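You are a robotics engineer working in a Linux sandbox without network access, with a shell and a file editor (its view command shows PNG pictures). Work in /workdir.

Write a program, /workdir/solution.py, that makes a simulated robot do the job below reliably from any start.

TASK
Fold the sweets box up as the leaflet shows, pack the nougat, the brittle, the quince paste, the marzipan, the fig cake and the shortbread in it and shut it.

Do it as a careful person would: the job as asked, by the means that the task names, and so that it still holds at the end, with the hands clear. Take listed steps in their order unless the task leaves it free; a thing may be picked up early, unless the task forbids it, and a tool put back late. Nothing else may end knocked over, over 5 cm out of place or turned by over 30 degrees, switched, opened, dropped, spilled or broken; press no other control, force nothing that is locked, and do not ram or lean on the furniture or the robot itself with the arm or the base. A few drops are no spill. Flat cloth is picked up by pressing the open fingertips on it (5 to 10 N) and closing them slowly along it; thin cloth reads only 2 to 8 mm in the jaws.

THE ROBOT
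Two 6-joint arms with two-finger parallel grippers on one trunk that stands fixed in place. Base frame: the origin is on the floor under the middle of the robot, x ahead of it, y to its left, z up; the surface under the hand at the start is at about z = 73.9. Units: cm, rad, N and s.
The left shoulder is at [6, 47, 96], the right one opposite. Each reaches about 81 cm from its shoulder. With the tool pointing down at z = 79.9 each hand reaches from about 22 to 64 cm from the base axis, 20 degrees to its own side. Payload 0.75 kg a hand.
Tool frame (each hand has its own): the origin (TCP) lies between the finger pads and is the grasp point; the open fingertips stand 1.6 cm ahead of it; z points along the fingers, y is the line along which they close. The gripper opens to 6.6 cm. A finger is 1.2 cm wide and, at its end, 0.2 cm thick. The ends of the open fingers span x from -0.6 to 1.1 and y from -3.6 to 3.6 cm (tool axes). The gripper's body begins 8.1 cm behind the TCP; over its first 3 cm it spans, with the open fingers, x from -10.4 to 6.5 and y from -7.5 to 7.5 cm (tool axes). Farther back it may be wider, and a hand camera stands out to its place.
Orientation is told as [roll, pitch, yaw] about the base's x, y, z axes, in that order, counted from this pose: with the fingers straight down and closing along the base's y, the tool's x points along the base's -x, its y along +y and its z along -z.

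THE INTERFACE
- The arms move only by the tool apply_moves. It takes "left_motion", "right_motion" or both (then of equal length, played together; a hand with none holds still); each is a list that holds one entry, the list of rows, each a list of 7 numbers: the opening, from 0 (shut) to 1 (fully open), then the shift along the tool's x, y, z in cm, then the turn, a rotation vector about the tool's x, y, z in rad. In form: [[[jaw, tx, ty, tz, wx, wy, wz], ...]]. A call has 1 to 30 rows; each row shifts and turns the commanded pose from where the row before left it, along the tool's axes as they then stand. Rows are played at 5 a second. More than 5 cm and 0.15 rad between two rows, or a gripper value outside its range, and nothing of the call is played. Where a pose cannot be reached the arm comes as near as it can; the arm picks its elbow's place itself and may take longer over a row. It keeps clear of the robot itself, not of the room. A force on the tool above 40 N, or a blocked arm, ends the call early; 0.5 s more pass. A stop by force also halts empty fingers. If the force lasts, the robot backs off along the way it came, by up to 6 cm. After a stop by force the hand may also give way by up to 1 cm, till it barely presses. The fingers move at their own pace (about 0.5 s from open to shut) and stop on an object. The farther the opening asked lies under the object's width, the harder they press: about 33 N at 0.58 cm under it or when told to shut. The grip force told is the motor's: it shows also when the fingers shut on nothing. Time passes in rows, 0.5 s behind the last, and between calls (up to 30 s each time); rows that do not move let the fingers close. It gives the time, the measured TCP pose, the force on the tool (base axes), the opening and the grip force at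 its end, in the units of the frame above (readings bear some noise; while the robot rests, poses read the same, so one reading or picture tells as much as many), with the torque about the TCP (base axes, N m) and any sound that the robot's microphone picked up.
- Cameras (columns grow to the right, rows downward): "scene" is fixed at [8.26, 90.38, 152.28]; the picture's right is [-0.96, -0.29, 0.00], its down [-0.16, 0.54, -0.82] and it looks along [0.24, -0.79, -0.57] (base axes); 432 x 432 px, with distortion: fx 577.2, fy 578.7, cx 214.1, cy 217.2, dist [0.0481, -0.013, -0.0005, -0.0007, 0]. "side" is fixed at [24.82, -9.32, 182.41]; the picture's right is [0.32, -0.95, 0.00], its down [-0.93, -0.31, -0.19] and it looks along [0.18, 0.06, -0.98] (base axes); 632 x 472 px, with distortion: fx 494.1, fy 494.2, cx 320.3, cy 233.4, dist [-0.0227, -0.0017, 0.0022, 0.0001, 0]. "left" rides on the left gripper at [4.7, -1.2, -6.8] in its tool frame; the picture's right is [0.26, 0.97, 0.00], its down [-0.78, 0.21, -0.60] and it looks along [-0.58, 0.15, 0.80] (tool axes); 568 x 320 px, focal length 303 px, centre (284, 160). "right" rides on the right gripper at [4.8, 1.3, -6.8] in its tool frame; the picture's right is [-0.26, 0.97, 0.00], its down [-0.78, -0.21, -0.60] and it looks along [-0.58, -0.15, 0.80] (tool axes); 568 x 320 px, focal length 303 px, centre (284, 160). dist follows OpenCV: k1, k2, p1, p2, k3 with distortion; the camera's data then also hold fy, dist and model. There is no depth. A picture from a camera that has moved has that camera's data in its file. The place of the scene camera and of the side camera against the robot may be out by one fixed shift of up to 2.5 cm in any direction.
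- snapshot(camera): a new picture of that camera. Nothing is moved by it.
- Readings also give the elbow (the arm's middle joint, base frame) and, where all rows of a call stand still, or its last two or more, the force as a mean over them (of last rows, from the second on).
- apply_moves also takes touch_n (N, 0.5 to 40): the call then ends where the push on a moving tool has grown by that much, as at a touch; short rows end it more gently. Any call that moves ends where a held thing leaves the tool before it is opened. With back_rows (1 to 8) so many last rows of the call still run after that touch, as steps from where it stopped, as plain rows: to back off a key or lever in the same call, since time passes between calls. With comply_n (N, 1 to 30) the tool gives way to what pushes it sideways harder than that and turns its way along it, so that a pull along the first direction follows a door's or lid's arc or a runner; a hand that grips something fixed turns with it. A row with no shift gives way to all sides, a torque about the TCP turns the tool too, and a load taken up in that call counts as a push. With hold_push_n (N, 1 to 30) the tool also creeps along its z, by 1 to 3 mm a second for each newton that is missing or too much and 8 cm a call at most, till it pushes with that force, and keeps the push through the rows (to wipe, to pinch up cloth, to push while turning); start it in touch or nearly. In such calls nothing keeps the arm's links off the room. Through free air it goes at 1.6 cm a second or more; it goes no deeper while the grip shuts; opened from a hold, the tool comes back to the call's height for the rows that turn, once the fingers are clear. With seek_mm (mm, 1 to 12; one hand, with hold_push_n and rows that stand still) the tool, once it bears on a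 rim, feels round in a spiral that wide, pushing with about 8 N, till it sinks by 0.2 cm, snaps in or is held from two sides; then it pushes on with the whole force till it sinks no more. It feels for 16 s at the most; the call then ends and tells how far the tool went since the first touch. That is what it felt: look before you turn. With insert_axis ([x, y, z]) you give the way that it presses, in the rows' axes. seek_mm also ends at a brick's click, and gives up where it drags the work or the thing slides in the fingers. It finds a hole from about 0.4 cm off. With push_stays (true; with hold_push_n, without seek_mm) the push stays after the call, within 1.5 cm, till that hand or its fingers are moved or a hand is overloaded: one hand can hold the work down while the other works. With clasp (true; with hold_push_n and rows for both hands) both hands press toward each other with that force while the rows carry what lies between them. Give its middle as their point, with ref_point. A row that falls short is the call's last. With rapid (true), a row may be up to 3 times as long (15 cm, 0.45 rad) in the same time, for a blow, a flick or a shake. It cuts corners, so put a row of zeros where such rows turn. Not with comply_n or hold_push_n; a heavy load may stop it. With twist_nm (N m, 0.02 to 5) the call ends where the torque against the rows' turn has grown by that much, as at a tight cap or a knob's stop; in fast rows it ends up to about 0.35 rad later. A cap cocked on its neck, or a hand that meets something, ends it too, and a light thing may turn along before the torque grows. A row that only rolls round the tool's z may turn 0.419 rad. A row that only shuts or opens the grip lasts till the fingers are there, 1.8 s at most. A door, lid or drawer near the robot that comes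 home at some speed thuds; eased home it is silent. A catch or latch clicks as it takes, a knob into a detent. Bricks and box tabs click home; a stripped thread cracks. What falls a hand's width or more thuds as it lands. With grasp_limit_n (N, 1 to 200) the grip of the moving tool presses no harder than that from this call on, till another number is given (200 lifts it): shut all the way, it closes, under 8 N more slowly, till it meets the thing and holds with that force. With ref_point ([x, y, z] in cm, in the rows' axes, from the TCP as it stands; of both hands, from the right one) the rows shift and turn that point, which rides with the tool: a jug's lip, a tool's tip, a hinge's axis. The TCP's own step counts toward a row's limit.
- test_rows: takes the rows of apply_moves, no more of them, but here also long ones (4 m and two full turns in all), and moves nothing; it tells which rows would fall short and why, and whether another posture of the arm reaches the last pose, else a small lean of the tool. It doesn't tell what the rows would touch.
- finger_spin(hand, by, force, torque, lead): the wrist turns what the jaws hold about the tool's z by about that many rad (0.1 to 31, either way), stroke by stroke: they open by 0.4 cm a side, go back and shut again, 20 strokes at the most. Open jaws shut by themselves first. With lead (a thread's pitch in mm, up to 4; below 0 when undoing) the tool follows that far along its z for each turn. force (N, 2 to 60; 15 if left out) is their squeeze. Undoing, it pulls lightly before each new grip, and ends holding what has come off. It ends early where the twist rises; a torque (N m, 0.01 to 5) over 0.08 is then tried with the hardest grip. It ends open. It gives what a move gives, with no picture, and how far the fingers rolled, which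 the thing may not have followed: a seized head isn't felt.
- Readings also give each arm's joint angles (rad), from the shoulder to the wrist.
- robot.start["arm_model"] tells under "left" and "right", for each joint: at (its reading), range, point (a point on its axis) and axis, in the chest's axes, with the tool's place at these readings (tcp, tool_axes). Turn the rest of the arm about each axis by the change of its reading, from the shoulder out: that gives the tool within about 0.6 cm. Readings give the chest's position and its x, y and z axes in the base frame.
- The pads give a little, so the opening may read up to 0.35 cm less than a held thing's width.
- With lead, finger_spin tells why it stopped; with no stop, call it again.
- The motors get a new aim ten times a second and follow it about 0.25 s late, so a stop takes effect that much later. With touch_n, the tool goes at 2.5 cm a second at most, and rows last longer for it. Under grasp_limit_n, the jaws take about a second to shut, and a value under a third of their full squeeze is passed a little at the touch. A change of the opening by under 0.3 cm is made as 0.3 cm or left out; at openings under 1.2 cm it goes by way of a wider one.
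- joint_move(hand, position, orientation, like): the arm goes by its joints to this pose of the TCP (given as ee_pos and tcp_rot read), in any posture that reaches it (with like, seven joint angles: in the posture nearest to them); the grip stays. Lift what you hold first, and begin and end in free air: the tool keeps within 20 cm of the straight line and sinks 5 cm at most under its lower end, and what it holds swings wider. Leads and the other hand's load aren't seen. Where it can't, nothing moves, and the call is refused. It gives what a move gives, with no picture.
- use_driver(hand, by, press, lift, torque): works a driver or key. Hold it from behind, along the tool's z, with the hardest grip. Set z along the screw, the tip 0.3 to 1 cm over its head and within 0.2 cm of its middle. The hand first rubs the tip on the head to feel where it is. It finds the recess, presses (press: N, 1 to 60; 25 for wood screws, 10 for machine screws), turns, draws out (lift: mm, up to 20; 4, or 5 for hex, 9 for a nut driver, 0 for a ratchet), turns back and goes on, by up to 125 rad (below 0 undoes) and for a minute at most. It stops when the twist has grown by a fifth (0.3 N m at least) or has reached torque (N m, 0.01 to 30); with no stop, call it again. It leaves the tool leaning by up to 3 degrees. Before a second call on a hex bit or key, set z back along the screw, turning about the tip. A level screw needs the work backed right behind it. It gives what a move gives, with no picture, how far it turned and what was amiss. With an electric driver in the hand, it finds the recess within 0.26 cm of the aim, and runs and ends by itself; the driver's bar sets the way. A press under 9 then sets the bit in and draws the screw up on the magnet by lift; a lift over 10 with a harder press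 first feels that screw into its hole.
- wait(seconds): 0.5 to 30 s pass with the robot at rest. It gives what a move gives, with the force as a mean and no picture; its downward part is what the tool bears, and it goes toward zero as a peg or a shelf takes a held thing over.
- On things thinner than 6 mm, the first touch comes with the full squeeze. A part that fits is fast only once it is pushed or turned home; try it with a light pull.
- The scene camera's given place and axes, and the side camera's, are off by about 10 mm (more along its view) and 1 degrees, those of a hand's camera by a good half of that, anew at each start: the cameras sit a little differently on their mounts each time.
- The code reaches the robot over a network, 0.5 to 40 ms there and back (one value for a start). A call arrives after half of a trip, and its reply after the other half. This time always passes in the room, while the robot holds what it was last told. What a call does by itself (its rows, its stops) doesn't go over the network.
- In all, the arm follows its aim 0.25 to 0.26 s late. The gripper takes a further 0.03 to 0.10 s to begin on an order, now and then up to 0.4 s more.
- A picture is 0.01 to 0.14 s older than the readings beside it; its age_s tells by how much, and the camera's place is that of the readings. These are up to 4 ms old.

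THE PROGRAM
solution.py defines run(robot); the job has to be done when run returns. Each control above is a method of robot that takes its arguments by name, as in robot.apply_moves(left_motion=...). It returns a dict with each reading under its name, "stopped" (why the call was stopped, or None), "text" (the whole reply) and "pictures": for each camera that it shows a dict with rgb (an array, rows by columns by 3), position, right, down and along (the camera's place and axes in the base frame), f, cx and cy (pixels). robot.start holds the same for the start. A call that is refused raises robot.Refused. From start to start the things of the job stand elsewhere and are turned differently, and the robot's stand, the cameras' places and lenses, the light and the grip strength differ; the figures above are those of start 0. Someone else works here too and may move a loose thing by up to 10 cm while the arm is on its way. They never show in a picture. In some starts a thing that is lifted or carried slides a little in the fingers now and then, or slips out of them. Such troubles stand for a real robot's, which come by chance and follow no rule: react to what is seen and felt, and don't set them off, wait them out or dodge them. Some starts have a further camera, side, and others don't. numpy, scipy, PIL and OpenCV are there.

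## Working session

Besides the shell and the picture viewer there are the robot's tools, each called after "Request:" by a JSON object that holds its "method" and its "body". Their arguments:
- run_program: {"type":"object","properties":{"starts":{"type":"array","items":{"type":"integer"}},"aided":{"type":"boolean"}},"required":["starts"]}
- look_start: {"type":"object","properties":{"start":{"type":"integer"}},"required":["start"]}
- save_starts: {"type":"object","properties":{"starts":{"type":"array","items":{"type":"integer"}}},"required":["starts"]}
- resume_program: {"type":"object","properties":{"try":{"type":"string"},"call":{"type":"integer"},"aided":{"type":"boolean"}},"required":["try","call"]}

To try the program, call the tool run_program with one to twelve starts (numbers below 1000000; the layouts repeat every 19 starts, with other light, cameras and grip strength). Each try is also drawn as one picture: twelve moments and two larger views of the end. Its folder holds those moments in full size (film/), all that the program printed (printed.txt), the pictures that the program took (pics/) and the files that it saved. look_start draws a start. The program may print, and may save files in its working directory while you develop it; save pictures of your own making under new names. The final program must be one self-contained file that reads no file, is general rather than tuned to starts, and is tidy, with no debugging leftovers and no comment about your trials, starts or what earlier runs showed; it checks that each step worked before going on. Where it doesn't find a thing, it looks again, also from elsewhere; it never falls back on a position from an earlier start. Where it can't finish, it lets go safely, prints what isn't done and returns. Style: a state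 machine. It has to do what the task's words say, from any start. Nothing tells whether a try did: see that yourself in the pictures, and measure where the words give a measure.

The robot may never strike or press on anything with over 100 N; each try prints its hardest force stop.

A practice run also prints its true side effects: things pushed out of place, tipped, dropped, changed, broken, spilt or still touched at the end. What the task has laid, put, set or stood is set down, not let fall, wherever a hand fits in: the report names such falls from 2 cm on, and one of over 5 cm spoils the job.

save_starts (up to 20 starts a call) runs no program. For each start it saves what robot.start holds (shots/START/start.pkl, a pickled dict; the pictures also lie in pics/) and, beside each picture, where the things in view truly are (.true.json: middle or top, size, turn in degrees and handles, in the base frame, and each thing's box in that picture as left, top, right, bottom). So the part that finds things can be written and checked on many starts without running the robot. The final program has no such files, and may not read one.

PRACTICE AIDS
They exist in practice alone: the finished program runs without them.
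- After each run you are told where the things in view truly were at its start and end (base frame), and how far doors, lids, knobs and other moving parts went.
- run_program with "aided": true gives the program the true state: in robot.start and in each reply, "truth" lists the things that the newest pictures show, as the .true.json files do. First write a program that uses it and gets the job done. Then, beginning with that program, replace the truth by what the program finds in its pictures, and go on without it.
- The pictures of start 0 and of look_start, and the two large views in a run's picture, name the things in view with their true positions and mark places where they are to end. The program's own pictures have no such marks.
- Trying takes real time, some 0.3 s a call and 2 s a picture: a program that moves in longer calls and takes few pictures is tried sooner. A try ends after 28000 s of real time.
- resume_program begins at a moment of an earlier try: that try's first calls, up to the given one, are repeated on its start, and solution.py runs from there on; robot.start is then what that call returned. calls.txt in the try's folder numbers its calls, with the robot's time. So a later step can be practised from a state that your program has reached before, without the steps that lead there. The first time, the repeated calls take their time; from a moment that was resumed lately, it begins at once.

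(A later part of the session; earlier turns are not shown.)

```bash
cd /workdir; cat src/a_motion.py
```

```text
"""Folds the sweets box as its leaflet shows, packs the six sweets in it and shuts it.

Lengths are in cm, forces in N and angles in degrees, except for joint angles and rotation vectors (rad).
Points are in the base frame, but with z counted from the table top. The box has axes of its own: u points away
from the robot, v from the lid towards the front wall.
"""
from collections import Counter, namedtuple
from contextlib import suppress

import cv2
import numpy as np
from numpy.linalg import norm
from scipy.ndimage import map_coordinates
from scipy.optimize import least_squares
from scipy.spatial.transform import Rotation

UP = np.array([0.0, 0.0, 1.0])
ZERO = np.zeros(3)
TABLE = 73.9 * UP
TOOL_DOWN = np.diag([-1.0, 1.0, -1.0])
OPEN = 6.6


class Trouble(Exception):
    """A step has not worked."""


class Refusal(Trouble):
    """A move is not possible, and nothing has moved."""


# ---------------------------------------------------------------------------------------------------- geometry

def vec(*values):
    return np.array(values, float)


def unit(v):
    return np.asarray(v, float) / norm(v)


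def cos(angle):
    return np.cos(np.radians(angle))


def sin(angle):
    return np.sin(np.radians(angle))


def angle_of(x, y):
    return np.degrees(np.arctan2(y, x))


def arc(a, b, angle):
    """The direction that lies by the angle from a towards b."""
    return a * cos(angle) + b * sin(angle)


def spin(w):
    """The matrix of a rotation vector."""
    return cv2.Rodrigues(np.asarray(w, float))[0]


def turned(axis, angle):
    return spin(np.radians(angle) * np.asarray(axis, float))


def rotvec(R):
    return Rotation.from_matrix(R).as_rotvec()


def tool_axes(along, closing):
    """The orientation of a tool that points along one direction and closes as nearly as it can along another."""
    z = unit(along)
    y = unit(closing - z * (closing @ z))
    return np.column_stack([np.cross(y, z), y, z])


def leaning(heading, lean, closing):
    """The orientation of a tool that points down and, by the lean, towards the heading."""
    return tool_axes(arc(-UP, unit(heading), lean), closing)


def flipped(R):
    return R * vec(-1, -1, 1)


# ------------------------------------------------------------------------------------------------------ motion

JOINTS = [0, 1, 3, 4, 5, 6]
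TIP = vec(0.33, 0, 1.51)
BACKLASH = np.radians([0.05, 0.65, 0.35, 0.22, 0.22, 0.25])
STIFFNESS = vec(50, 300, 250, 9, 40, 10)
BODY = np.array([[x * s, y * t, z] for x, y in ((1, 2.5), (0, 7.5)) for t in (1, -1) for z in (-9.7, -12.7)
                 for s in (-10.4, 6.5)])
STAND_EDGE, STAND_TOP = 18.0, 9.1


class Arm:
    """Kinematics of one arm."""

    def __init__(self, model, chest):
        origin = np.asarray(chest) - TABLE
        self.rest = np.array(model['at'])[JOINTS]
        self.points = np.array(model['point'])[JOINTS] + origin
        self.axes = np.array([unit(a) for a in np.array(model['axis'])[JOINTS]])
        self.low, self.high = np.array(model['range'])[JOINTS].T
        self.tcp = np.array(model['tcp']) + origin
        left, _, right = np.linalg.svd(np.array(model['tool_axes']).T)
        self.tool = left @ right
        self.shoulder = self.points[1]

    def forward(self, q):
        """The place and orientation of the TCP, and the Jacobian."""
        R, t, axes, points = np.eye(3), ZERO, [], []
        for axis, point, angle in zip(self.axes, self.points, q - self.rest):
            axes.append(R @ axis)
            points.append(R @ point + t)
            Q = spin(axis * angle)
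            R, t = R @ Q, t + R @ (point - Q @ point)
        p, axes = R @ self.tcp + t, np.array(axes)
        return p, R @ self.tool, np.vstack([np.cross(axes, p - np.array(points)).T, axes.T])

    def inverse(self, p, R, q, calm=0):
        """The joints near q for a pose, and the error left. `calm` keeps a straight wrist from spinning."""
        weights, roll, brake = vec(3, 3, 3, 20, 20, 20), q[3], np.diag([0, 0, 0, calm, 0, 0])
        for _ in range(30):
            at, Q, J = self.forward(q)
            error, J = np.r_[p - at, rotvec(R @ Q.T)] * weights, J * weights[:, None]
            step = np.linalg.solve(J.T @ J + 0.3 * np.eye(6) + brake, J.T @ error + brake[3] * (roll - q[3]))
            before, q = q, np.clip(q + step * min(1, 0.5 / (np.abs(step).max() + 1e-9)), self.low, self.high)
            if np.abs(q - before).max() < 3e-5:
                break
        allowed = (1.5 if abs(q[4]) < 0.4 else 0.3) if calm else 0
        return q, norm(error[:3]) / 3 + max(0, norm(error[3:]) - allowed)

    def guess(self, p, R):
        """Joints for a pose with the elbow up and the forearm rolled little."""
        wrist = p - 20 * R[:, 2]
        q = vec(np.arctan2(*(wrist - self.shoulder)[1::-1]), 0.4, 1.3, 0, 0, 0)
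        for _ in range(12):
            at, Q, J = self.forward(q)
            J = (J[:3] + np.cross(J[3:].T, -20 * Q[:, 2]).T)[:, :3]
            step = np.linalg.solve(J.T @ J + 4 * np.eye(3), J.T @ (wrist - at + 20 * Q[:, 2]))
            q[:3] = np.clip(q[:3] + np.clip(step, -0.4, 0.4), self.low[:3], self.high[:3])
        _, Q, J = self.forward(q)
        x, y = J[3:, 3], J[3:, 4]
        frame, sense = np.column_stack([x, y, np.cross(x, y)]), np.sign(x @ J[3:, 5])
        q[3:] = Rotation.from_matrix(frame.T @ R @ Q.T @ frame).as_euler('XYX') * [1, 1, sense]
        if abs(q[3]) > 2.2:
            q[3:] = q[3] - np.pi * np.sign(q[3]), -q[4], q[5] - np.pi * np.sign(q[5])
        if abs(q[4]) < 0.1:
            q[3:] = 0, q[4] * np.cos(q[3]), (q[5] + q[3] * sense + np.pi) % (2 * np.pi) - np.pi
        return q


class Hand:
    """Moves the point between the fingertips through waypoints.

    A waypoint is a dict; what it leaves out stays as it is. p, R: place and orientation; f, m: the force and moment
    to exert, got by aiming the soft joints beyond the pose; jaw: the opening; ramp: change the opening gradually;
    n: the least number of rows.
    """

    def __init__(self, rig, name):
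        self.rig, self.name = rig, name
        self.arm = Arm(rig.robot.start['arm_model'][name], rig.reply['chest position'])
        self.offsets, self.bias = np.zeros(6), np.zeros(6)
        self.jaw = min(OPEN, self.opening())
        self.anchor()

    def reading(self, what):
        return np.array(self.rig.reply[f'{self.name}_{what}'])

    def opening(self):
        return float(self.reading('opening'))

    def force(self):
        return self.reading('force')

    def joints(self):
        R = Rotation.from_euler('xyz', self.reading('tcp_rot')).as_matrix() @ TOOL_DOWN
        return self.arm.inverse(self.reading('ee_pos') - TABLE, R, self.reading('joint angles')[JOINTS])[0]

    def pose_at(self, q):
        p, R, _ = self.arm.forward(q + self.offsets)
        return p + R @ TIP, R

    def pose(self):
        return self.pose_at(self.joints())

    def heading(self, p):
        """The level direction from the shoulder to a point."""
        return unit((p - self.arm.shoulder) * vec(1, 1, 0))

    def anchor(self):
        """Takes the measured pose as the commanded one, as the robot does after a stop."""
        self.q = self.sent = self.joints()
        self.slack, self.f, self.m = np.zeros(6), ZERO, ZERO
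        self.p, self.R = self.pose_at(self.q)

    def solve(self, p, R, q, calm=5):
        q, error = self.arm.inverse(p - R @ TIP, R, q + self.offsets, calm)
        return q - self.offsets, error

    def posture(self, p, R):
        q = self.arm.guess(p - R @ TIP, R)
        return self.solve(p, R, q - self.offsets, 5 * (abs(q[4]) < 0.1))

    def margin(self, way):
        """How easily the arm follows the poses: far from joint limits, stand and table. Below -5: not at all."""
        p, R = way[0]['p'], way[0]['R']
        (q, error), least, rolled = self.posture(p, R), 0.5, 0
        for point in way:
            turn = rotvec(R.T @ point['R'])
            for t in np.linspace(0, 1, int(norm(turn) / 0.25) + 2)[1:]:
                if error > 0.1:
                    return -10 - error
                roll, at, Q = q[3], p + t * (point['p'] - p), R @ spin(t * turn)
                q, error = self.solve(at, Q, q)
                body = at + BODY @ Q.T
                room = min(np.maximum(body[:, 0] - STAND_EDGE, body[:, 2] - STAND_TOP).min(), body[:, 2].min())
                least = min(least, (q - self.arm.low).min(), (self.arm.high - q).min(), 0.2 * room)
                rolled += abs(q[3] - roll)
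            p, R = point['p'], point['R']
        return least - 0.15 * rolled if error < 0.1 else -10 - error

    def easiest(self, way_for, options):
        """The option whose way has the best margin."""
        margins = [self.margin(way_for(option)) for option in options]
        if max(margins) < -5:
            raise Trouble(f'the {self.name} hand cannot reach')
        return options[int(np.argmax(margins))]

    def rows_to(self, q):
        (a, Ra, _), (b, Rb, _), self.sent = self.arm.forward(self.sent), self.arm.forward(q), q
        shift, turn = Ra.T @ (b - a), rotvec(Ra.T @ Rb)
        n = int(max(1, np.ceil(norm(shift) / 4.9), np.ceil(norm(turn) / 0.149)))
        jaw = np.clip(self.jaw / OPEN, 0, 1)
        return [np.r_[jaw, spin(-turn * i / n) @ shift / n, turn / n].tolist() for i in range(n)]

    def plan(self, way):
        rows, before = [], dict(vars(self))
        for point in way:
            p, R, f = point.get('p', self.p), point.get('R', self.R), point.get('f', self.f)
            m, jaw = point.get('m', ZERO if 'f' in point else self.m), point.get('jaw', self.jaw)
            turn, first_jaw = rotvec(self.R.T @ R), self.jaw
            n = int(max(point.get('n', 1), np.ceil(norm(p - self.p) / 3 - 1e-6), np.ceil(norm(turn) / 0.14 - 1e-6)))
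            for t in np.arange(1, n + 1) / n:
                Q = self.R @ spin(turn * t)
                q, error = self.solve(self.p + t * (p - self.p), Q, self.q)
                if error > 0.1 + 1.2 * (abs(q[4]) < 0.2):
                    q, error = self.solve(self.p + t * (p - self.p), Q, q, 0)
                if error > 0.1 + 1.2 * (abs(q[4]) < 0.2):
                    vars(self).update(before)
                    raise Refusal(f'the {self.name} hand cannot reach {p.round(1)}')
                self.slack, self.q = np.clip(self.slack + 4 * (q - self.q), -BACKLASH, BACKLASH), q
                self.jaw = first_jaw + t * (jaw - first_jaw) if point.get('ramp') else jaw
                force = self.f + t * (f - self.f)
                moment = self.m + t * (m - self.m) + np.cross(Q @ TIP, force) / 100
                give = self.arm.forward(q)[2].T @ np.r_[force / 100, moment] / STIFFNESS
                rows += self.rows_to(q + self.slack + self.bias + give)
            self.p, self.R, self.f, self.m = p, R, f, m
        return rows

    def move(self, *way, **options):
        self.rig.play({self: self.plan(way)}, **options)

    def trim(self, times=2):
        """Takes out the error by which the joints have come to rest off their aim. Only in free air."""
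        for _ in range(times):
            q = self.joints()
            p, R = self.pose_at(q)
            if norm(p - self.p) < 0.1 and norm(rotvec(R @ self.R.T)) < 0.007:
                return
            if norm(p - self.p) > 2.5:
                raise Trouble(f'the {self.name} hand fell short')
            error = self.q - q
            self.slack = np.where(np.abs(error) > 0.001, np.sign(error) * BACKLASH, self.slack)
            self.bias = np.clip(self.bias + 0.8 * error, -0.04, 0.04)
            self.move({})

    def jump(self, point, detour=True):
        """Goes to a waypoint in free air by the joints; if the robot finds no way, by a detour through a higher posture."""
        q, error = self.posture(point['p'], point['R'])
        if error > 0.1:
            raise Trouble(f"the {self.name} hand cannot reach {point['p'].round(1)}")
        try:
            self.swing(q)
        except Refusal:
            if not detour:
                raise
            self.swing((self.q + q) / 2 - vec(0, 0.2, 0, 0, 0, 0))
            self.swing(q)
        self.p, self.R = point['p'], point['R']

    def swing(self, q):
        slack = np.clip(4 * (q - self.q), -BACKLASH, BACKLASH)
        sent = q + self.bias + slack
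        p, R, _ = self.arm.forward(sent)
        self.rig.call('joint_move', hand=self.name, position=(p + TABLE).tolist(), like=np.insert(sent, 2, 0).tolist(),
                      orientation=Rotation.from_matrix(R @ TOOL_DOWN).as_euler('xyz').tolist())
        self.q, self.sent, self.slack, self.f, self.m = q, sent, slack, ZERO, ZERO
        self.p, self.R = self.pose_at(q)

    def rise(self, height, jaw=None):
        """Goes straight up or, at the end of its reach, up and towards the shoulder."""
        jaw, missing = self.jaw if jaw is None else jaw, max(0, height - self.p[2])
        if missing < 1 and abs(jaw - self.jaw) < 0.1:
            return None
        for inwards in (0, 0.3, 0.7):
            with suppress(Refusal):
                p = self.p + missing * (UP - inwards * self.heading(self.p))
                return self.move(dict(p=p, f=ZERO, jaw=jaw), grasp_limit_n=200)
        raise Trouble(f'the {self.name} hand cannot rise')

    def hover(self, point, jaw, clear):
        """Comes to rest exactly at a waypoint, by way of a clear height unless it is close by."""
        if norm(rotvec(self.R.T @ point['R'])) > 0.6 or norm((point['p'] - self.p)[:2]) > 6:
            self.rise(clear, jaw)
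            self.jump(dict(point, p=point['p'] + max(0, clear - point['p'][2]) * UP))
        self.move(dict(point, jaw=jaw, f=ZERO))
        self.trim()

    def pinch(self, point, jaw, clear, run=5):
        """Goes along the fingers onto a piece of card and grips its faces."""
        self.hover(dict(p=point['p'] - run * point['R'][:, 2], R=point['R']), jaw, clear)
        self.move(dict(p=point['p'], n=3), dict(n=2), dict(jaw=0, n=3), grasp_limit_n=200)
        self.check_pinch()

    def check_pinch(self):
        if not 0.09 < self.opening() < 1.3:
            raise Trouble(f'the {self.name} hand does not hold the card')

    def release(self, jaw, back):
        """Opens and backs out along the fingers. Card that springs out of the grip may stop this for a moment."""
        goal = dict(p=self.p - back * self.R[:, 2], R=self.R, f=ZERO)
        for way in ([dict(jaw=jaw, n=3), goal], [dict(goal, jaw=jaw, n=6)]):
            with suppress(Trouble):
                return self.move(*way, grasp_limit_n=200)
        return self.move(dict(goal, jaw=jaw, n=6))


class Rig:
    """The robot's two hands and its latest reply."""

    def __init__(self, robot):
        self.robot, self.reply = robot, dict(robot.start)
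        self.left, self.right = Hand(self, 'left'), Hand(self, 'right')
        self.heard = ''

    def call(self, control, **arguments):
        try:
            reply = getattr(self.robot, control)(**arguments)
        except self.robot.Refused as refusal:
            raise Refusal(f'{control} was refused: {refusal}') from None
        self.reply.update(reply)
        self.heard += ''.join(line for line in reply['text'].splitlines() if line.startswith('heard'))
        cut_short = [hand for hand in (self.left, self.right)
                     if reply['stopped'] or f'{hand.name} hand out of reach' in reply['text']]
        for hand in cut_short:
            hand.anchor()
        if cut_short:
            raise Trouble(f"{control} ended early: {reply['stopped'] or 'out of reach'}")
        return reply

    def play(self, rows, **options):
        for first in range(0, max(map(len, rows.values())), 30):
            motions = {f'{hand.name}_motion': [part[first:first + 30]] for hand, part in rows.items()}
            self.call('apply_moves', **motions, **options)

    def together(self, ways):
        """The hands pass their waypoints at the same moments."""
        rows = {hand: [] for hand in ways}
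        for points in zip(*ways.values()):
            for hand, point in zip(rows, points):
                rows[hand] += hand.plan([point])
            count = max(map(len, rows.values()))
            for hand, part in rows.items():
                part += [[hand.jaw / OPEN] + [0.0] * 6] * (count - len(part))
        self.play(rows)
```

```bash
cd /workdir; cat src/c_grips.py; sed -n 1,400p src/d_job.py
```

```text
# --------------------------------------------------------------------------------------- how the hands take hold

class Blade:
    """A hand that leans towards a heading, one finger above the other, and works with the lower fingertip."""

    def __init__(self, hand, heading, lean, jaw=0):
        self.hand, self.jaw = hand, jaw
        self.up = arc(unit(heading), UP, lean)
        R = leaning(heading, lean, self.up)
        self.R = R if R[0, 0] < 0 else flipped(R)
        self.lever = -(jaw / 2 + 0.17) * self.up

    def at(self, tip, f=ZERO, **more):
        return dict(p=tip - self.lever, R=self.R, f=f, m=np.cross(self.lever, f) / 100, **more)

    def tip(self):
        p, R = self.hand.pose()
        return p + R @ self.R.T @ self.lever

    def hover(self, tip, above, clear=9):
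        self.hand.hover(self.at(tip + above * UP), self.jaw, clear)

    def press(self, tip, force):
        self.hand.move(self.at(tip, n=3), self.at(tip, -4 * UP, n=2), self.at(tip, -force * UP, n=2))

    def bear(self, tip, reading):
        """Presses harder, step by step, until the force reads about that much."""
        for _ in range(5):
            missing = reading - norm(self.hand.force())
            if missing < 2 or self.hand.f[2] < -33:
                return
            self.hand.move(self.at(tip, self.hand.f - min(7, missing / 1.7) * UP, n=2))


Hold = namedtuple('Hold', 'place lean square')
FLOOR_HOLD, FRONT_HOLD = Hold((0, 2, CARD), 30, False), Hold((0, 8.8, 5.25), 56, False)


def blank_hold(u):
    """Where and how the left hand holds the flat inner wall down; `square` is to the box, else it is along the arm."""
    return Hold((u, 18.5, CARD), 42, True)


def on_side(box, s, angle, sign, lift=0):
    """A grip on the faces of a side wall."""
    along, normal = arc(s * box.U, UP, angle), arc(UP, -s * box.U, angle)
    return dict(p=box.at(s * FLOOR, -1, CARD / 2 + lift) + 2 * along, R=tool_axes(-along, sign * normal))


def on_ear(box, s, end, side_angle, ear_angle, where, sign, slant=0, twist=0, **more):
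    """A grip on the faces of an ear, `where` it is from the side's crease and from its own.

    The tool points at the side's crease or, by the slant, at the ear's.
    """
    along, normal = arc(s * box.U, UP, side_angle), arc(UP, -s * box.U, side_angle)
    outward, face = arc(end * box.V, normal, ear_angle), arc(normal, -end * box.V, ear_angle + twist)
    p = box.at(s * FLOOR, end * EAR_CREASE, CARD / 2) + where[0] * along + where[1] * outward
    return dict(p=p, R=tool_axes(-arc(along, outward, slant), sign * face), **more)


def under_inner_wall(box, u, front_angle, bend, depth):
    """A point on the outer face of the inner wall, and the normal that points into that face."""
    def towards(angle):
        return arc(box.V, UP, front_angle + angle)

    top = box.at(u, FLOOR, CARD / 2) + WALL * towards(0) + 0.6 * towards(bend / 2)
    return top + depth * towards(bend) - CARD / 2 * towards(bend + 90), towards(bend + 90)


def on_inner_wall(box, front_angle, slope, sign, **more):
    """A grip on the faces of the inner wall, which stands at the slope to the table."""
    p, normal = under_inner_wall(box, 0, front_angle, slope - front_angle, 1.4)
    return dict(p=p + CARD / 2 * normal, R=tool_axes(-arc(box.V, UP, slope), sign * normal), **more)


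class Lid:
    """The lid at given angles of its two creases."""
    PARTS = {'near wing': -1, 'far wing': 1, 'flap': 0}

    def __init__(self, box, back_angle, lid_angle):
        self.U = box.U
        self.hinge = box.at(0, -FLOOR, CARD / 2) + WALL * arc(-box.V, UP, back_angle)
        self.along = arc(-box.V, UP, back_angle + lid_angle)
        self.inside = arc(UP, box.V, back_angle + lid_angle)

    def outward(self, part):
        return self.PARTS[part] * self.U if self.PARTS[part] else self.along

    def axis(self, part):
        return np.cross(self.outward(part), self.inside)

    def grip(self, part, angle, where, sign, slant=0, **more):
        """A grip on the faces of a part, `where` it is from its crease and along it."""
        crease, reach = (self.along, WING_CREASE) if self.PARTS[part] else (self.U, LID)
        along, normal = arc(self.outward(part), self.inside, angle), arc(self.inside, -self.outward(part), angle)
        p = self.hinge + reach * self.outward(part) + where[0] * along + where[1] * crease
        return dict(p=p, R=tool_axes(-arc(along, crease, slant), sign * normal), **more)


def between(a, b, share):
    """The box at that share of the way from its pose to another."""
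    return a.placed(*(a.pose + share * (vec(*b) - a.pose)))


# ------------------------------------------------------------------------------------------------------ the job

X, Y = vec(1, 0, 0), vec(0, 1, 0)
PARKED = {'left': vec(32, 36, 20), 'right': vec(33, -48, 24)}
STATIONS = {'near side': (41.5, -24.5, 7), 'far side': (35.5, -25.5, 15), 'curling': (38, -25, 0),
            'front': (34, -13.3, 0), 'lid': (33, -14.5, 14)}
EAR_TURNS = {'back': (-1, (3.5, 4.3), 166, 20, 91), 'front': (1, (2.4, 3.6), 160, 5, 83)}
SPRUNG = {'front wall': 51, 'wall top': 35, 'inner wall': 73, 'near side': 80, 'far side': 80}
ROLLED_IN = {'front wall': 85, 'wall top': 80, 'inner wall': 100, 'near side': 89, 'far side': 89,
             'near front ear': 90, 'far front ear': 90}
LID_SWINGS = {'flat': ((30, 72), (25, 12)), 'folded': ((70, 18), (19, 13))}
SURVEY_VIEWS = {'right': ((-90, 0, 20, 8), (90, 0, 38, -10), (135, 60, 38, -22), (0, 120, 38, -22), (-45, 0, 38, 8)),
                'left': ((-135, 0, 38, 14), (-135, 300, 38, 14), (-90, 0, 38, 4), (0, 300, 38, 4), (-45, 240, 38, 4),
                         (-45, 240, 38, 14))}
TRAY_VIEWS = ((75, 0, -6), (20, -2, -5), (110, 3, -5), (-20, 0, 0))
FRONT_VIEWS = ((-20, 2, 3), (0, 0, 0), (-45, 0, -3), (45, -5, -3))
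LID_VIEWS = ((70, 0, -20), (90, 0, -15), (120, -3, -17), (20, 0, -15))
SWEET_VIEWS = ((44, 8), (44, 25), (32, 16), (56, 16), (44, 38))


class Job:
    """The states of the job. Each ends with a look at its work, and can begin anew with both hands free."""

    def __init__(self, robot):
        self.rig = Rig(robot)
        self.left, self.right = self.rig.left, self.rig.right
        self.box, self.cameras, self.sweets = Box(), {}, {}
        self.held_down = self.view = None
        self.states = [('survey',),
                       ('bring', 'near side'), ('raise_ear', 'near'), ('fold_side', 'near'),
                       ('turn_ear', 'near', 'back'), ('turn_ear', 'near', 'front'),
                       ('bring', 'far side'), ('raise_ear', 'far'), ('fold_side', 'far'),
                       ('turn_ear', 'far', 'back'), ('turn_ear', 'far', 'front'),
                       ('bring', 'curling'), ('tip',), ('curl',), ('crease',),
                       ('bring', 'front'), ('roll_in',), ('click',),
                       ('bring', 'lid'), ('raise_lid', 'flat'), ('lift_wing', 'far wing'), ('lift_wing', 'near wing'),
                       ('press', 'flap'), ('press', 'far wing'), ('press', 'near wing'), ('raise_lid', 'folded'),
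                       *[('pack', name) for name in SWEETS], ('shut',), ('check',)]
        self.index, self.failures = 0, Counter()

    def step(self):
        """Runs one state. A state may name an earlier one to go back to. False when the job is over."""
        state = self.states[self.index]
        try:
            earlier = getattr(self, state[0])(*state[1:])
        except Trouble as trouble:
            print(f"{' '.join(state)}: {trouble}")
            earlier = state
            self.let_go()
        if earlier:
            self.failures[state] += 1
            if self.failures[state] > 3:
                self.let_go()
                print('Not done:', ', '.join(' '.join(later) for later in self.states[self.index:]))
                return False
        self.index = self.states.index(earlier) if earlier else self.index + 1
        return self.index < len(self.states)

    def let_go(self):
        """Frees and parks both hands. A move by the joints also sets right a command that a stop has left amiss."""
        self.view = None
        for hand in (self.right, self.left):
            with suppress(Trouble):
                if hand is self.left and self.held_down:
                    self.unhold()
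                elif hand.p[2] < 18 or hand.jaw < 1:
                    hand.release(OPEN if hand.opening() > 0.09 else 0, 4)
            with suppress(Trouble):
                hand.rise(PARKED[hand.name][2])
            with suppress(Trouble):
                self.park(hand)

    def park(self, hand):
        hand.rise(14)
        hand.jump(dict(p=PARKED[hand.name], R=TOOL_DOWN))

    # --- looking

    def picture(self, hand, target, R, distance, lowest):
        """A view of the target from at least that far and that high, or None if the arm cannot get there."""
        camera = self.cameras[hand.name]
        for extra in (0, 4, 8, 12, 18):
            point = camera.aim(target, R, distance + extra)
            body = point['p'] + BODY @ R.T
            if point['p'][2] > lowest and (body[:, 0] < 55 + 0.35 * body[:, 2]).all() and hand.margin([point]) > 0.12:
                hand.rise(lowest, OPEN)
                with suppress(Refusal):
                    hand.jump(point, detour=False)
                    return camera.shoot()
        return None

    def look(self, views=TRAY_VIEWS, **creases):
        """Measures the pose of the box, and the creases that are named with how far off they may be."""
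        box = self.box
        creases = {name.replace('_', ' '): spread for name, spread in creases.items()}
        lowest = 15 + (LID + WALL) * sin(min(90, box['back wall'] + box['lid'])) * 0.8
        seen = False
        for azimuth, u, v in views:
            R = turned(UP, box['yaw'] + azimuth) @ TOOL_DOWN
            view = self.picture(self.right, box.at(u, v, 0), R, 36, lowest)
            for slack, count in ((1, 70), (7, 300)) if view else ():
                spreads = {name: spread * min(2, slack) for name, spread in creases.items()}
                fit = BoxFit(view, box, dict(x=0.8 * slack, y=0.8 * slack, yaw=2.5 * slack, **spreads))
                if fit.by_area(count).by_edges().quality > 0.65:
                    box.update(fit.values())
                    self.view = view
                    if fit.doubt() < 4.5:
                        return box
                    seen = True
                    break
        if not seen:
            raise Trouble('the box does not look as it should')
        return box

    def survey(self):
        """Finds the blank, and from views of it how each arm and camera truly stands."""
        for hand in (self.left, self.right):
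            hand.offsets = np.zeros(6)
            hand.anchor()
            hand.rise(14, OPEN)
            self.cameras[hand.name] = Camera(hand)
        self.park(self.left)
        views = [self.picture(self.right, vec(42, -22, 0), TOOL_DOWN, 44, 20)]
        if not views[0]:
            raise Trouble('the hand cannot get over the table')
        self.cameras['right'].learn_card(views)
        views[0].refresh()
        self.box = Box(**BoxFit(views[0], Box(x=42, y=-19), dict(x=7, y=7, yaw=25)).by_area(300).values())
        for hand in (self.right, self.left):
            own = [self.picture(hand, self.box.at(0, v, 0), leaning(arc(X, Y, heading), lean, arc(Y, -X, azimuth)), 28, 11)
                   for azimuth, heading, lean, v in SURVEY_VIEWS[hand.name]]
            own = [view for view in own if view]
            self.park(hand)
            self.cameras[hand.name].learn_card(own)
            self.cameras[hand.name].learn_mount(own)
            views += own
        agreeing = calibrate(views, self.box)
        for hand in (self.left, self.right):
            hand.p, hand.R = hand.pose_at(hand.q)
        if min(agreeing) < 4:
            raise Trouble('the views of the blank do not agree')

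    # --- moving and holding the box

    def is_at(self, pose, slack=1):
        return norm(self.box.pose[:2] - pose[:2]) < 1.3 * slack and abs(self.box['yaw'] - pose[2]) < 3.5 * slack

    def bring(self, station, slack=1):
        """Moves the box to where the hands reach the work: by a side wall, or dragged while it is flat."""
        goal = STATIONS[station]
        if not self.view:
            self.look()
        for _ in range(5):
            if self.is_at(goal, slack):
                return
            self.unhold()
            side = next((side for side in ('far', 'near') if self.box[f'{side} side'] > 70), None)
            if side:
                self.take_side(side, goal)
                self.right.release(4, 7)
            else:
                self.drag(goal)
                self.left.move(dict(p=self.left.p + vec(0, 10, 2)))
            self.look()
        if not self.is_at(goal, slack):
            raise Trouble('the box does not stay where it is put')

    def begin(self, views=TRAY_VIEWS, hold=None, **creases):
        """The box as a state finds it: seen afresh after a mishap, at its station, and held down if asked for."""
        if not self.view:
            self.look(views, **creases)
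        self.bring(next(state[1] for state in self.states[self.index::-1] if state[0] == 'bring'), 2.5)
        if hold and hold != self.held_down:
            pose = self.box.pose
            self.hold_down(hold)
            self.look(views, **dict.fromkeys(creases, 4))
            if not self.is_at(pose, 2):
                raise Trouble('the box has moved')
        return self.box

    def drag(self, goal, force=11):
        box, end = self.box, self.box.placed(*goal)
        left, right = Blade(self.left, self.left.heading(box.at(0, 14, 0)), 40), Blade(self.right, X, 0)
        spots = [spot for spot in ((0, 12.6), (-6, 12.6), (-7, 18), (0, 18))
                 if self.left.margin([left.at(b.at(*spot, z)) for b, z in ((box, 9), (box, 0), (end, 0))]) > 0.08]
        tips = {left: spots[0], right: (np.clip(42 - box.at(0, -22, 0)[0], -6, 7), -22)} if spots else {right: (0, -9)}
        count = int(max(norm(end.at(*spot, 0) - box.at(*spot, 0)) for spot in tips.values()) / 1.5) + 2
        ways, ends = {}, {}
        for blade, spot in tips.items():
            points = [between(box, goal, i / count).at(*spot, CARD) for i in range(count + 1)]
            pull = force * (0.42 * unit(points[-1] - points[0]) - UP)
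            blade.hover(points[0], 2)
            ways[blade.hand] = [blade.at(points[0], n=2), blade.at(points[0], -force * UP, n=2),
                                *[blade.at(p, pull) for p in points], dict(n=2)]
            ends[blade] = points[-1]
        self.rig.together(ways)
        lags = {blade: (p - blade.tip()) * vec(1, 1, 0) for blade, p in ends.items()}
        self.rig.together({blade.hand: [dict(p=blade.hand.p + 0.8 * lags[blade], n=3), dict(n=2), dict(f=-force * UP),
                                        blade.at(p, n=2), blade.at(p + 9 * UP)] for blade, p in ends.items()})
        self.box = end

    def hold_down(self, hold):
        self.unhold()
        tip = self.box.at(*hold.place)
        blade = Blade(self.left, -self.box.V if hold.square else self.left.heading(tip), hold.lean)
        blade.hover(tip, 2.5, 9 if hold.square else 12)
        blade.press(tip, 12)
        self.held_down = hold

    def unhold(self):
        if self.held_down:
            self.held_down, p = None, self.left.p
            self.left.move(dict(f=ZERO, n=2), dict(p=p + vec(0, 1, 4)), dict(p=p + vec(0, 12, 10)))

    def take_side(self, side, goal):
        """Takes a side wall and carries the box by it. Returns the sign of the grip."""
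        box, s, hand = self.box, SIDES[side], self.right
        count = int(norm(box.pose[:2] - goal[:2]) / 1.5 + abs(box['yaw'] - goal[2]) / 4) + 2

        def way(sign):
            return [on_side(between(box, goal, i / count), s, 88, sign, 0.4) for i in range(count + 1)]

        sign = hand.easiest(way, (1, -1))
        hand.pinch(on_side(box, s, box[f'{side} side'] + 2, sign), 4, 12)
        hand.move(*way(sign))
        hand.trim(1)
        self.box = box.placed(*goal)
        return sign

    # --- the side walls and their ears

    def pry(self, s, depth):
        """Presses a fingertip against the end of a back ear and lifts it by friction. True if it has not slid off."""
        hand, box, V = self.right, self.box, self.box.V
        blade, edge = Blade(hand, V, 12, OPEN), box.at(12.7 * s, -15.45, 0)
        push = (box.at(7 * s, 18.5, 0) - edge) / (18.5 + 15.45)
        blade.hover(edge - 0.7 * V, 1.5)
        hand.move(blade.at(edge - 0.7 * V + 0.1 * UP, n=3))
        for force in (1, 3, 5):
            if hand.force()[2] < 8:
                hand.move(blade.at(edge - 0.7 * V, -force * UP, n=2))
        low = edge + (blade.tip()[2] - depth) * UP
        hand.move(blade.at(low - 0.7 * V), blade.at(low + 0.5 * V, n=3), blade.at(low + 0.5 * V, 2 * push, n=2))
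        touch = blade.tip()
        hand.move(blade.at(touch, 6 * push, n=2),
                  *[blade.at(touch + 5.6 * (V - arc(V, -UP, a)), (6 - a / 20) * arc(push, -UP, a))
                    for a in np.linspace(0, 32, 7)], {})
        tip = blade.tip()
        hand.move(blade.at(tip - 0.5 * V, n=3), blade.at(edge - 1.5 * V + tip[2] * UP, n=2))
        return (tip - touch) @ V < 1.55

    def raise_ear(self, side):
        """Pries a back ear off the table, then gets a fingertip under it and bends it up."""
        s, name, hand = SIDES[side], f'{side} back ear', self.right
        box = self.begin(hold=blank_hold(7 * s))
        any(self.pry(s, depth) for depth in (0, 0.1, -0.06))
        blade = Blade(hand, box.V, 22, OPEN)

        def at(v, z, force=0, n=2):
            return blade.at(box.at(12.7 * s, v, z), force * box.V, n=n)

        hand.move(at(-16.7, 0.8, n=3), at(-16.6, 0.45))
        hand.trim(1)
        hand.move(at(-14.8, 0.45), at(-12.2, 1.3, 1), at(-10.9, 3, 1.5, 3), at(-9.6, 3.5, 1.5), {}, at(-15, 4), at(-17, 7))
        box[name] = 40
        return None if self.look(**{name: 25})[name] > 35 else ('raise_ear', side)

    def fold_side(self, side):
        """Takes the raised ear and by it folds the side wall well past upright, so that it stays."""
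        s, name, ear, hand = SIDES[side], f'{side} side', f'{side} back ear', self.right
        box = self.begin(hold=blank_hold(7 * s), **{name: 35, ear: 30})
        if box[name] > 74:
            return None
        if box[name] < 30 and box[ear] < 30:
            return 'raise_ear', side
        side_angle, ear_angle, where = box[name], box[ear], (1.4, 3.0)
        slant = angle_of(sin(side_angle), cos(side_angle) * sin(ear_angle))

        def way(sign):
            rising = [on_ear(box, s, -1, side_angle + t * (88 - side_angle), ear_angle * (1 - t), where, sign,
                             slant * (1 - t), -12 * t) for t in np.linspace(0, 1, 5)]
            return rising + [on_ear(box, s, -1, a, 0, where, sign, 0, -12 * (a < 115), f=-(2 + 0.12 * (a - 90)) * UP,
                                    m=-s * box.V * 0.4 * (a - 70) / 70) for a in np.linspace(97, 138, 7)]

        sign = hand.easiest(way, (1, -1))
        hand.pinch(way(sign)[0], 3.5, 9)
        hand.move(*way(sign)[1:])
        hand.check_pinch()
        self.rig.call('wait', seconds=6)
        hand.move(*[on_ear(box, s, -1, a, 0, where, sign, f=ZERO) for a in np.linspace(131, 82, 7)])
        hand.release(2.5, 8)
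        box.update({name: 80, ear: 0})
        if self.look(**{name: 15, ear: 10})[name] < 72:
            raise Trouble('the side wall has not stayed up')
        return None

    def turn_ear(self, side, end):
        """Turns an ear in. The back ears, on which the back wall could jam, go farther and longer."""
        s, name, hand = SIDES[side], f'{side} {end} ear', self.right
        way_end, where, top, rows, rest = EAR_TURNS[end]
        box = self.begin(hold=blank_hold(7 * s if end == 'back' else 2 - 3 * s), **{name: 40})
        upright = box[f'{side} side']

        def way(sign):
            return [on_ear(box, s, way_end, upright + (88 - upright) * min(1, 3 * t), box[name] + t * (top - box[name]),
                           where, sign) for t in np.linspace(0, 1, 9)]

        sign = hand.easiest(way, (1, -1))
        hand.pinch(way(sign)[0], 3.5, 11, 4)
        hand.move(*way(sign)[1:], dict(n=rows))
        hand.check_pinch()
        hand.move(*[on_ear(box, s, way_end, 84, a, where, sign) for a in np.linspace(top - 10, rest, 4)])
        hand.release(2.5, 7)
        box[name] = rest
        if self.look(**{name: 25})[name] < 45:
            raise Trouble('the ear has not stayed turned in')
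        box[name] = rest

    # --- the front wall

    def tip(self):
        """Tips the tray onto its back wall by a front ear. That crease then keeps the lid off the table."""
        self.unhold()
        hand, box = self.right, self.begin()
        hinge = box.at(0, -FLOOR, CARD / 2)

        def at(angle, sign, moment=0.0):
            grip = on_ear(box, 1, 1, box['far side'], box['far front ear'], (2.4, 3.6), sign)
            Q = turned(box.U, angle)
            return dict(p=hinge + Q @ (grip['p'] - hinge), R=Q @ grip['R'], f=ZERO, m=moment * box.U)

        def way(sign):
            return [at(a, sign, 0.2 * min(1, a / 30)) for a in np.linspace(0, 86, 13)]

        sign = hand.easiest(way, (1, -1))
        hand.pinch(at(0, sign), 3, 11)
        hand.move(*way(sign)[1:], dict(n=15), *[at(a, sign) for a in np.linspace(79, 0, 12)])
        hand.release(2.5, 7)
        box.update({'back wall': 22, 'lid': 8})
        self.look(LID_VIEWS, back_wall=12, lid=8)
        if box['back wall'] + box['lid'] < 20:
            raise Trouble('the lid has not stayed up')

    def hold_floor(self):
        """The right hand holds the floor down, leaving room for the left one at the front."""
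        hand, box = self.right, self.box
        R = leaning(box.V, 28, box.U)
        point = dict(p=box.at(-2, -2.5, 0.55), R=R if R[:, 0] @ box.V > 0 else flipped(R))
        hand.hover(dict(point, p=point['p'] + 4 * UP), 0, 18)
        hand.move(dict(point, n=2), dict(f=-7 * UP, n=2))
        hand.move(dict(f=-np.clip(25 - hand.force()[2], 7, 18) * UP, n=2))

    def curl(self):
        """The right hand lifts the tray, the left one gets under the inner wall and raises the front."""
        left, right = self.left, self.right
        if self.begin(FRONT_VIEWS, front_wall=15, inner_wall=8)['front wall'] > 22:
            return
        sign = self.take_side('near', STATIONS['curling'])
        box = self.box
        blade = Blade(left, -box.V, 48, OPEN)
        blade.hover(box.at(-3, 23.5, 0), 3)
        right.move(dict(on_side(box, -1, 88, sign, 6), n=4))
        left.move(blade.at(box.at(-3, 22, 1.6)), blade.at(box.at(-3, 18, 1.6), n=3))
        right.move(dict(on_side(box, -1, 88, sign, 1), n=4))
        right.release(4, 7)
        self.hold_floor()
        way = []
        for angle in (15, 25, 35, 45, 55, 65, 73, 73, 73):
            p, normal = under_inner_wall(box, -3, angle, 12, 3)
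            way.append(blade.at(p, (2 + angle / 60) * normal))
        left.move(*way, blade.at(box.at(-3, 16, 7), n=3), blade.at(box.at(-3, 21, 7), n=2), blade.at(box.at(-3, 27, 13)),
                  blade.at(box.at(-6, 45, 16)))
        right.move(dict(f=ZERO, n=2))
        box['front wall'] = 33
        if self.look(FRONT_VIEWS, front_wall=15, inner_wall=6)['front wall'] < 22:
            raise Trouble('the front wall has not stayed up')

    def crease(self):
        """Takes the inner wall, rolls it over to break its crease, and by it brings the box to the left hand."""
        hand, goal = self.right, STATIONS['front']
        box = self.begin(FRONT_VIEWS, front_wall=15, inner_wall=35)
        if box['inner wall'] > 55:
            return None
        if box['front wall'] < 15:
            return 'curl',
        front = box['front wall']

        def way(option):
            sign, slope = option
            p, R = on_inner_wall(box, front, front + box['inner wall'], sign)['p'], on_inner_wall(box, front, slope, sign)['R']
            return [dict(p=p - 4.5 * R[:, 2], R=R), dict(p=p, R=R),
                    *[on_inner_wall(box, front, a, sign, m=0.25 * box.U, f=-3 * UP) for a in np.linspace(slope + 6, 146, 10)],
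                    *[on_inner_wall(box, a, 146, sign, m=0.35 * box.U, f=-9 * UP) for a in np.linspace(front, 14, 3)]]

        slope = next((slope for slope in (62, 66, 70) if max(hand.margin(way((s, slope))[:2]) for s in (1, -1)) > 0.03), 74)
        option = hand.easiest(way, [(1, slope), (-1, slope)])
        sign = option[0]
        hand.pinch(way(option)[1], 4.5, 8, 4.5)
```

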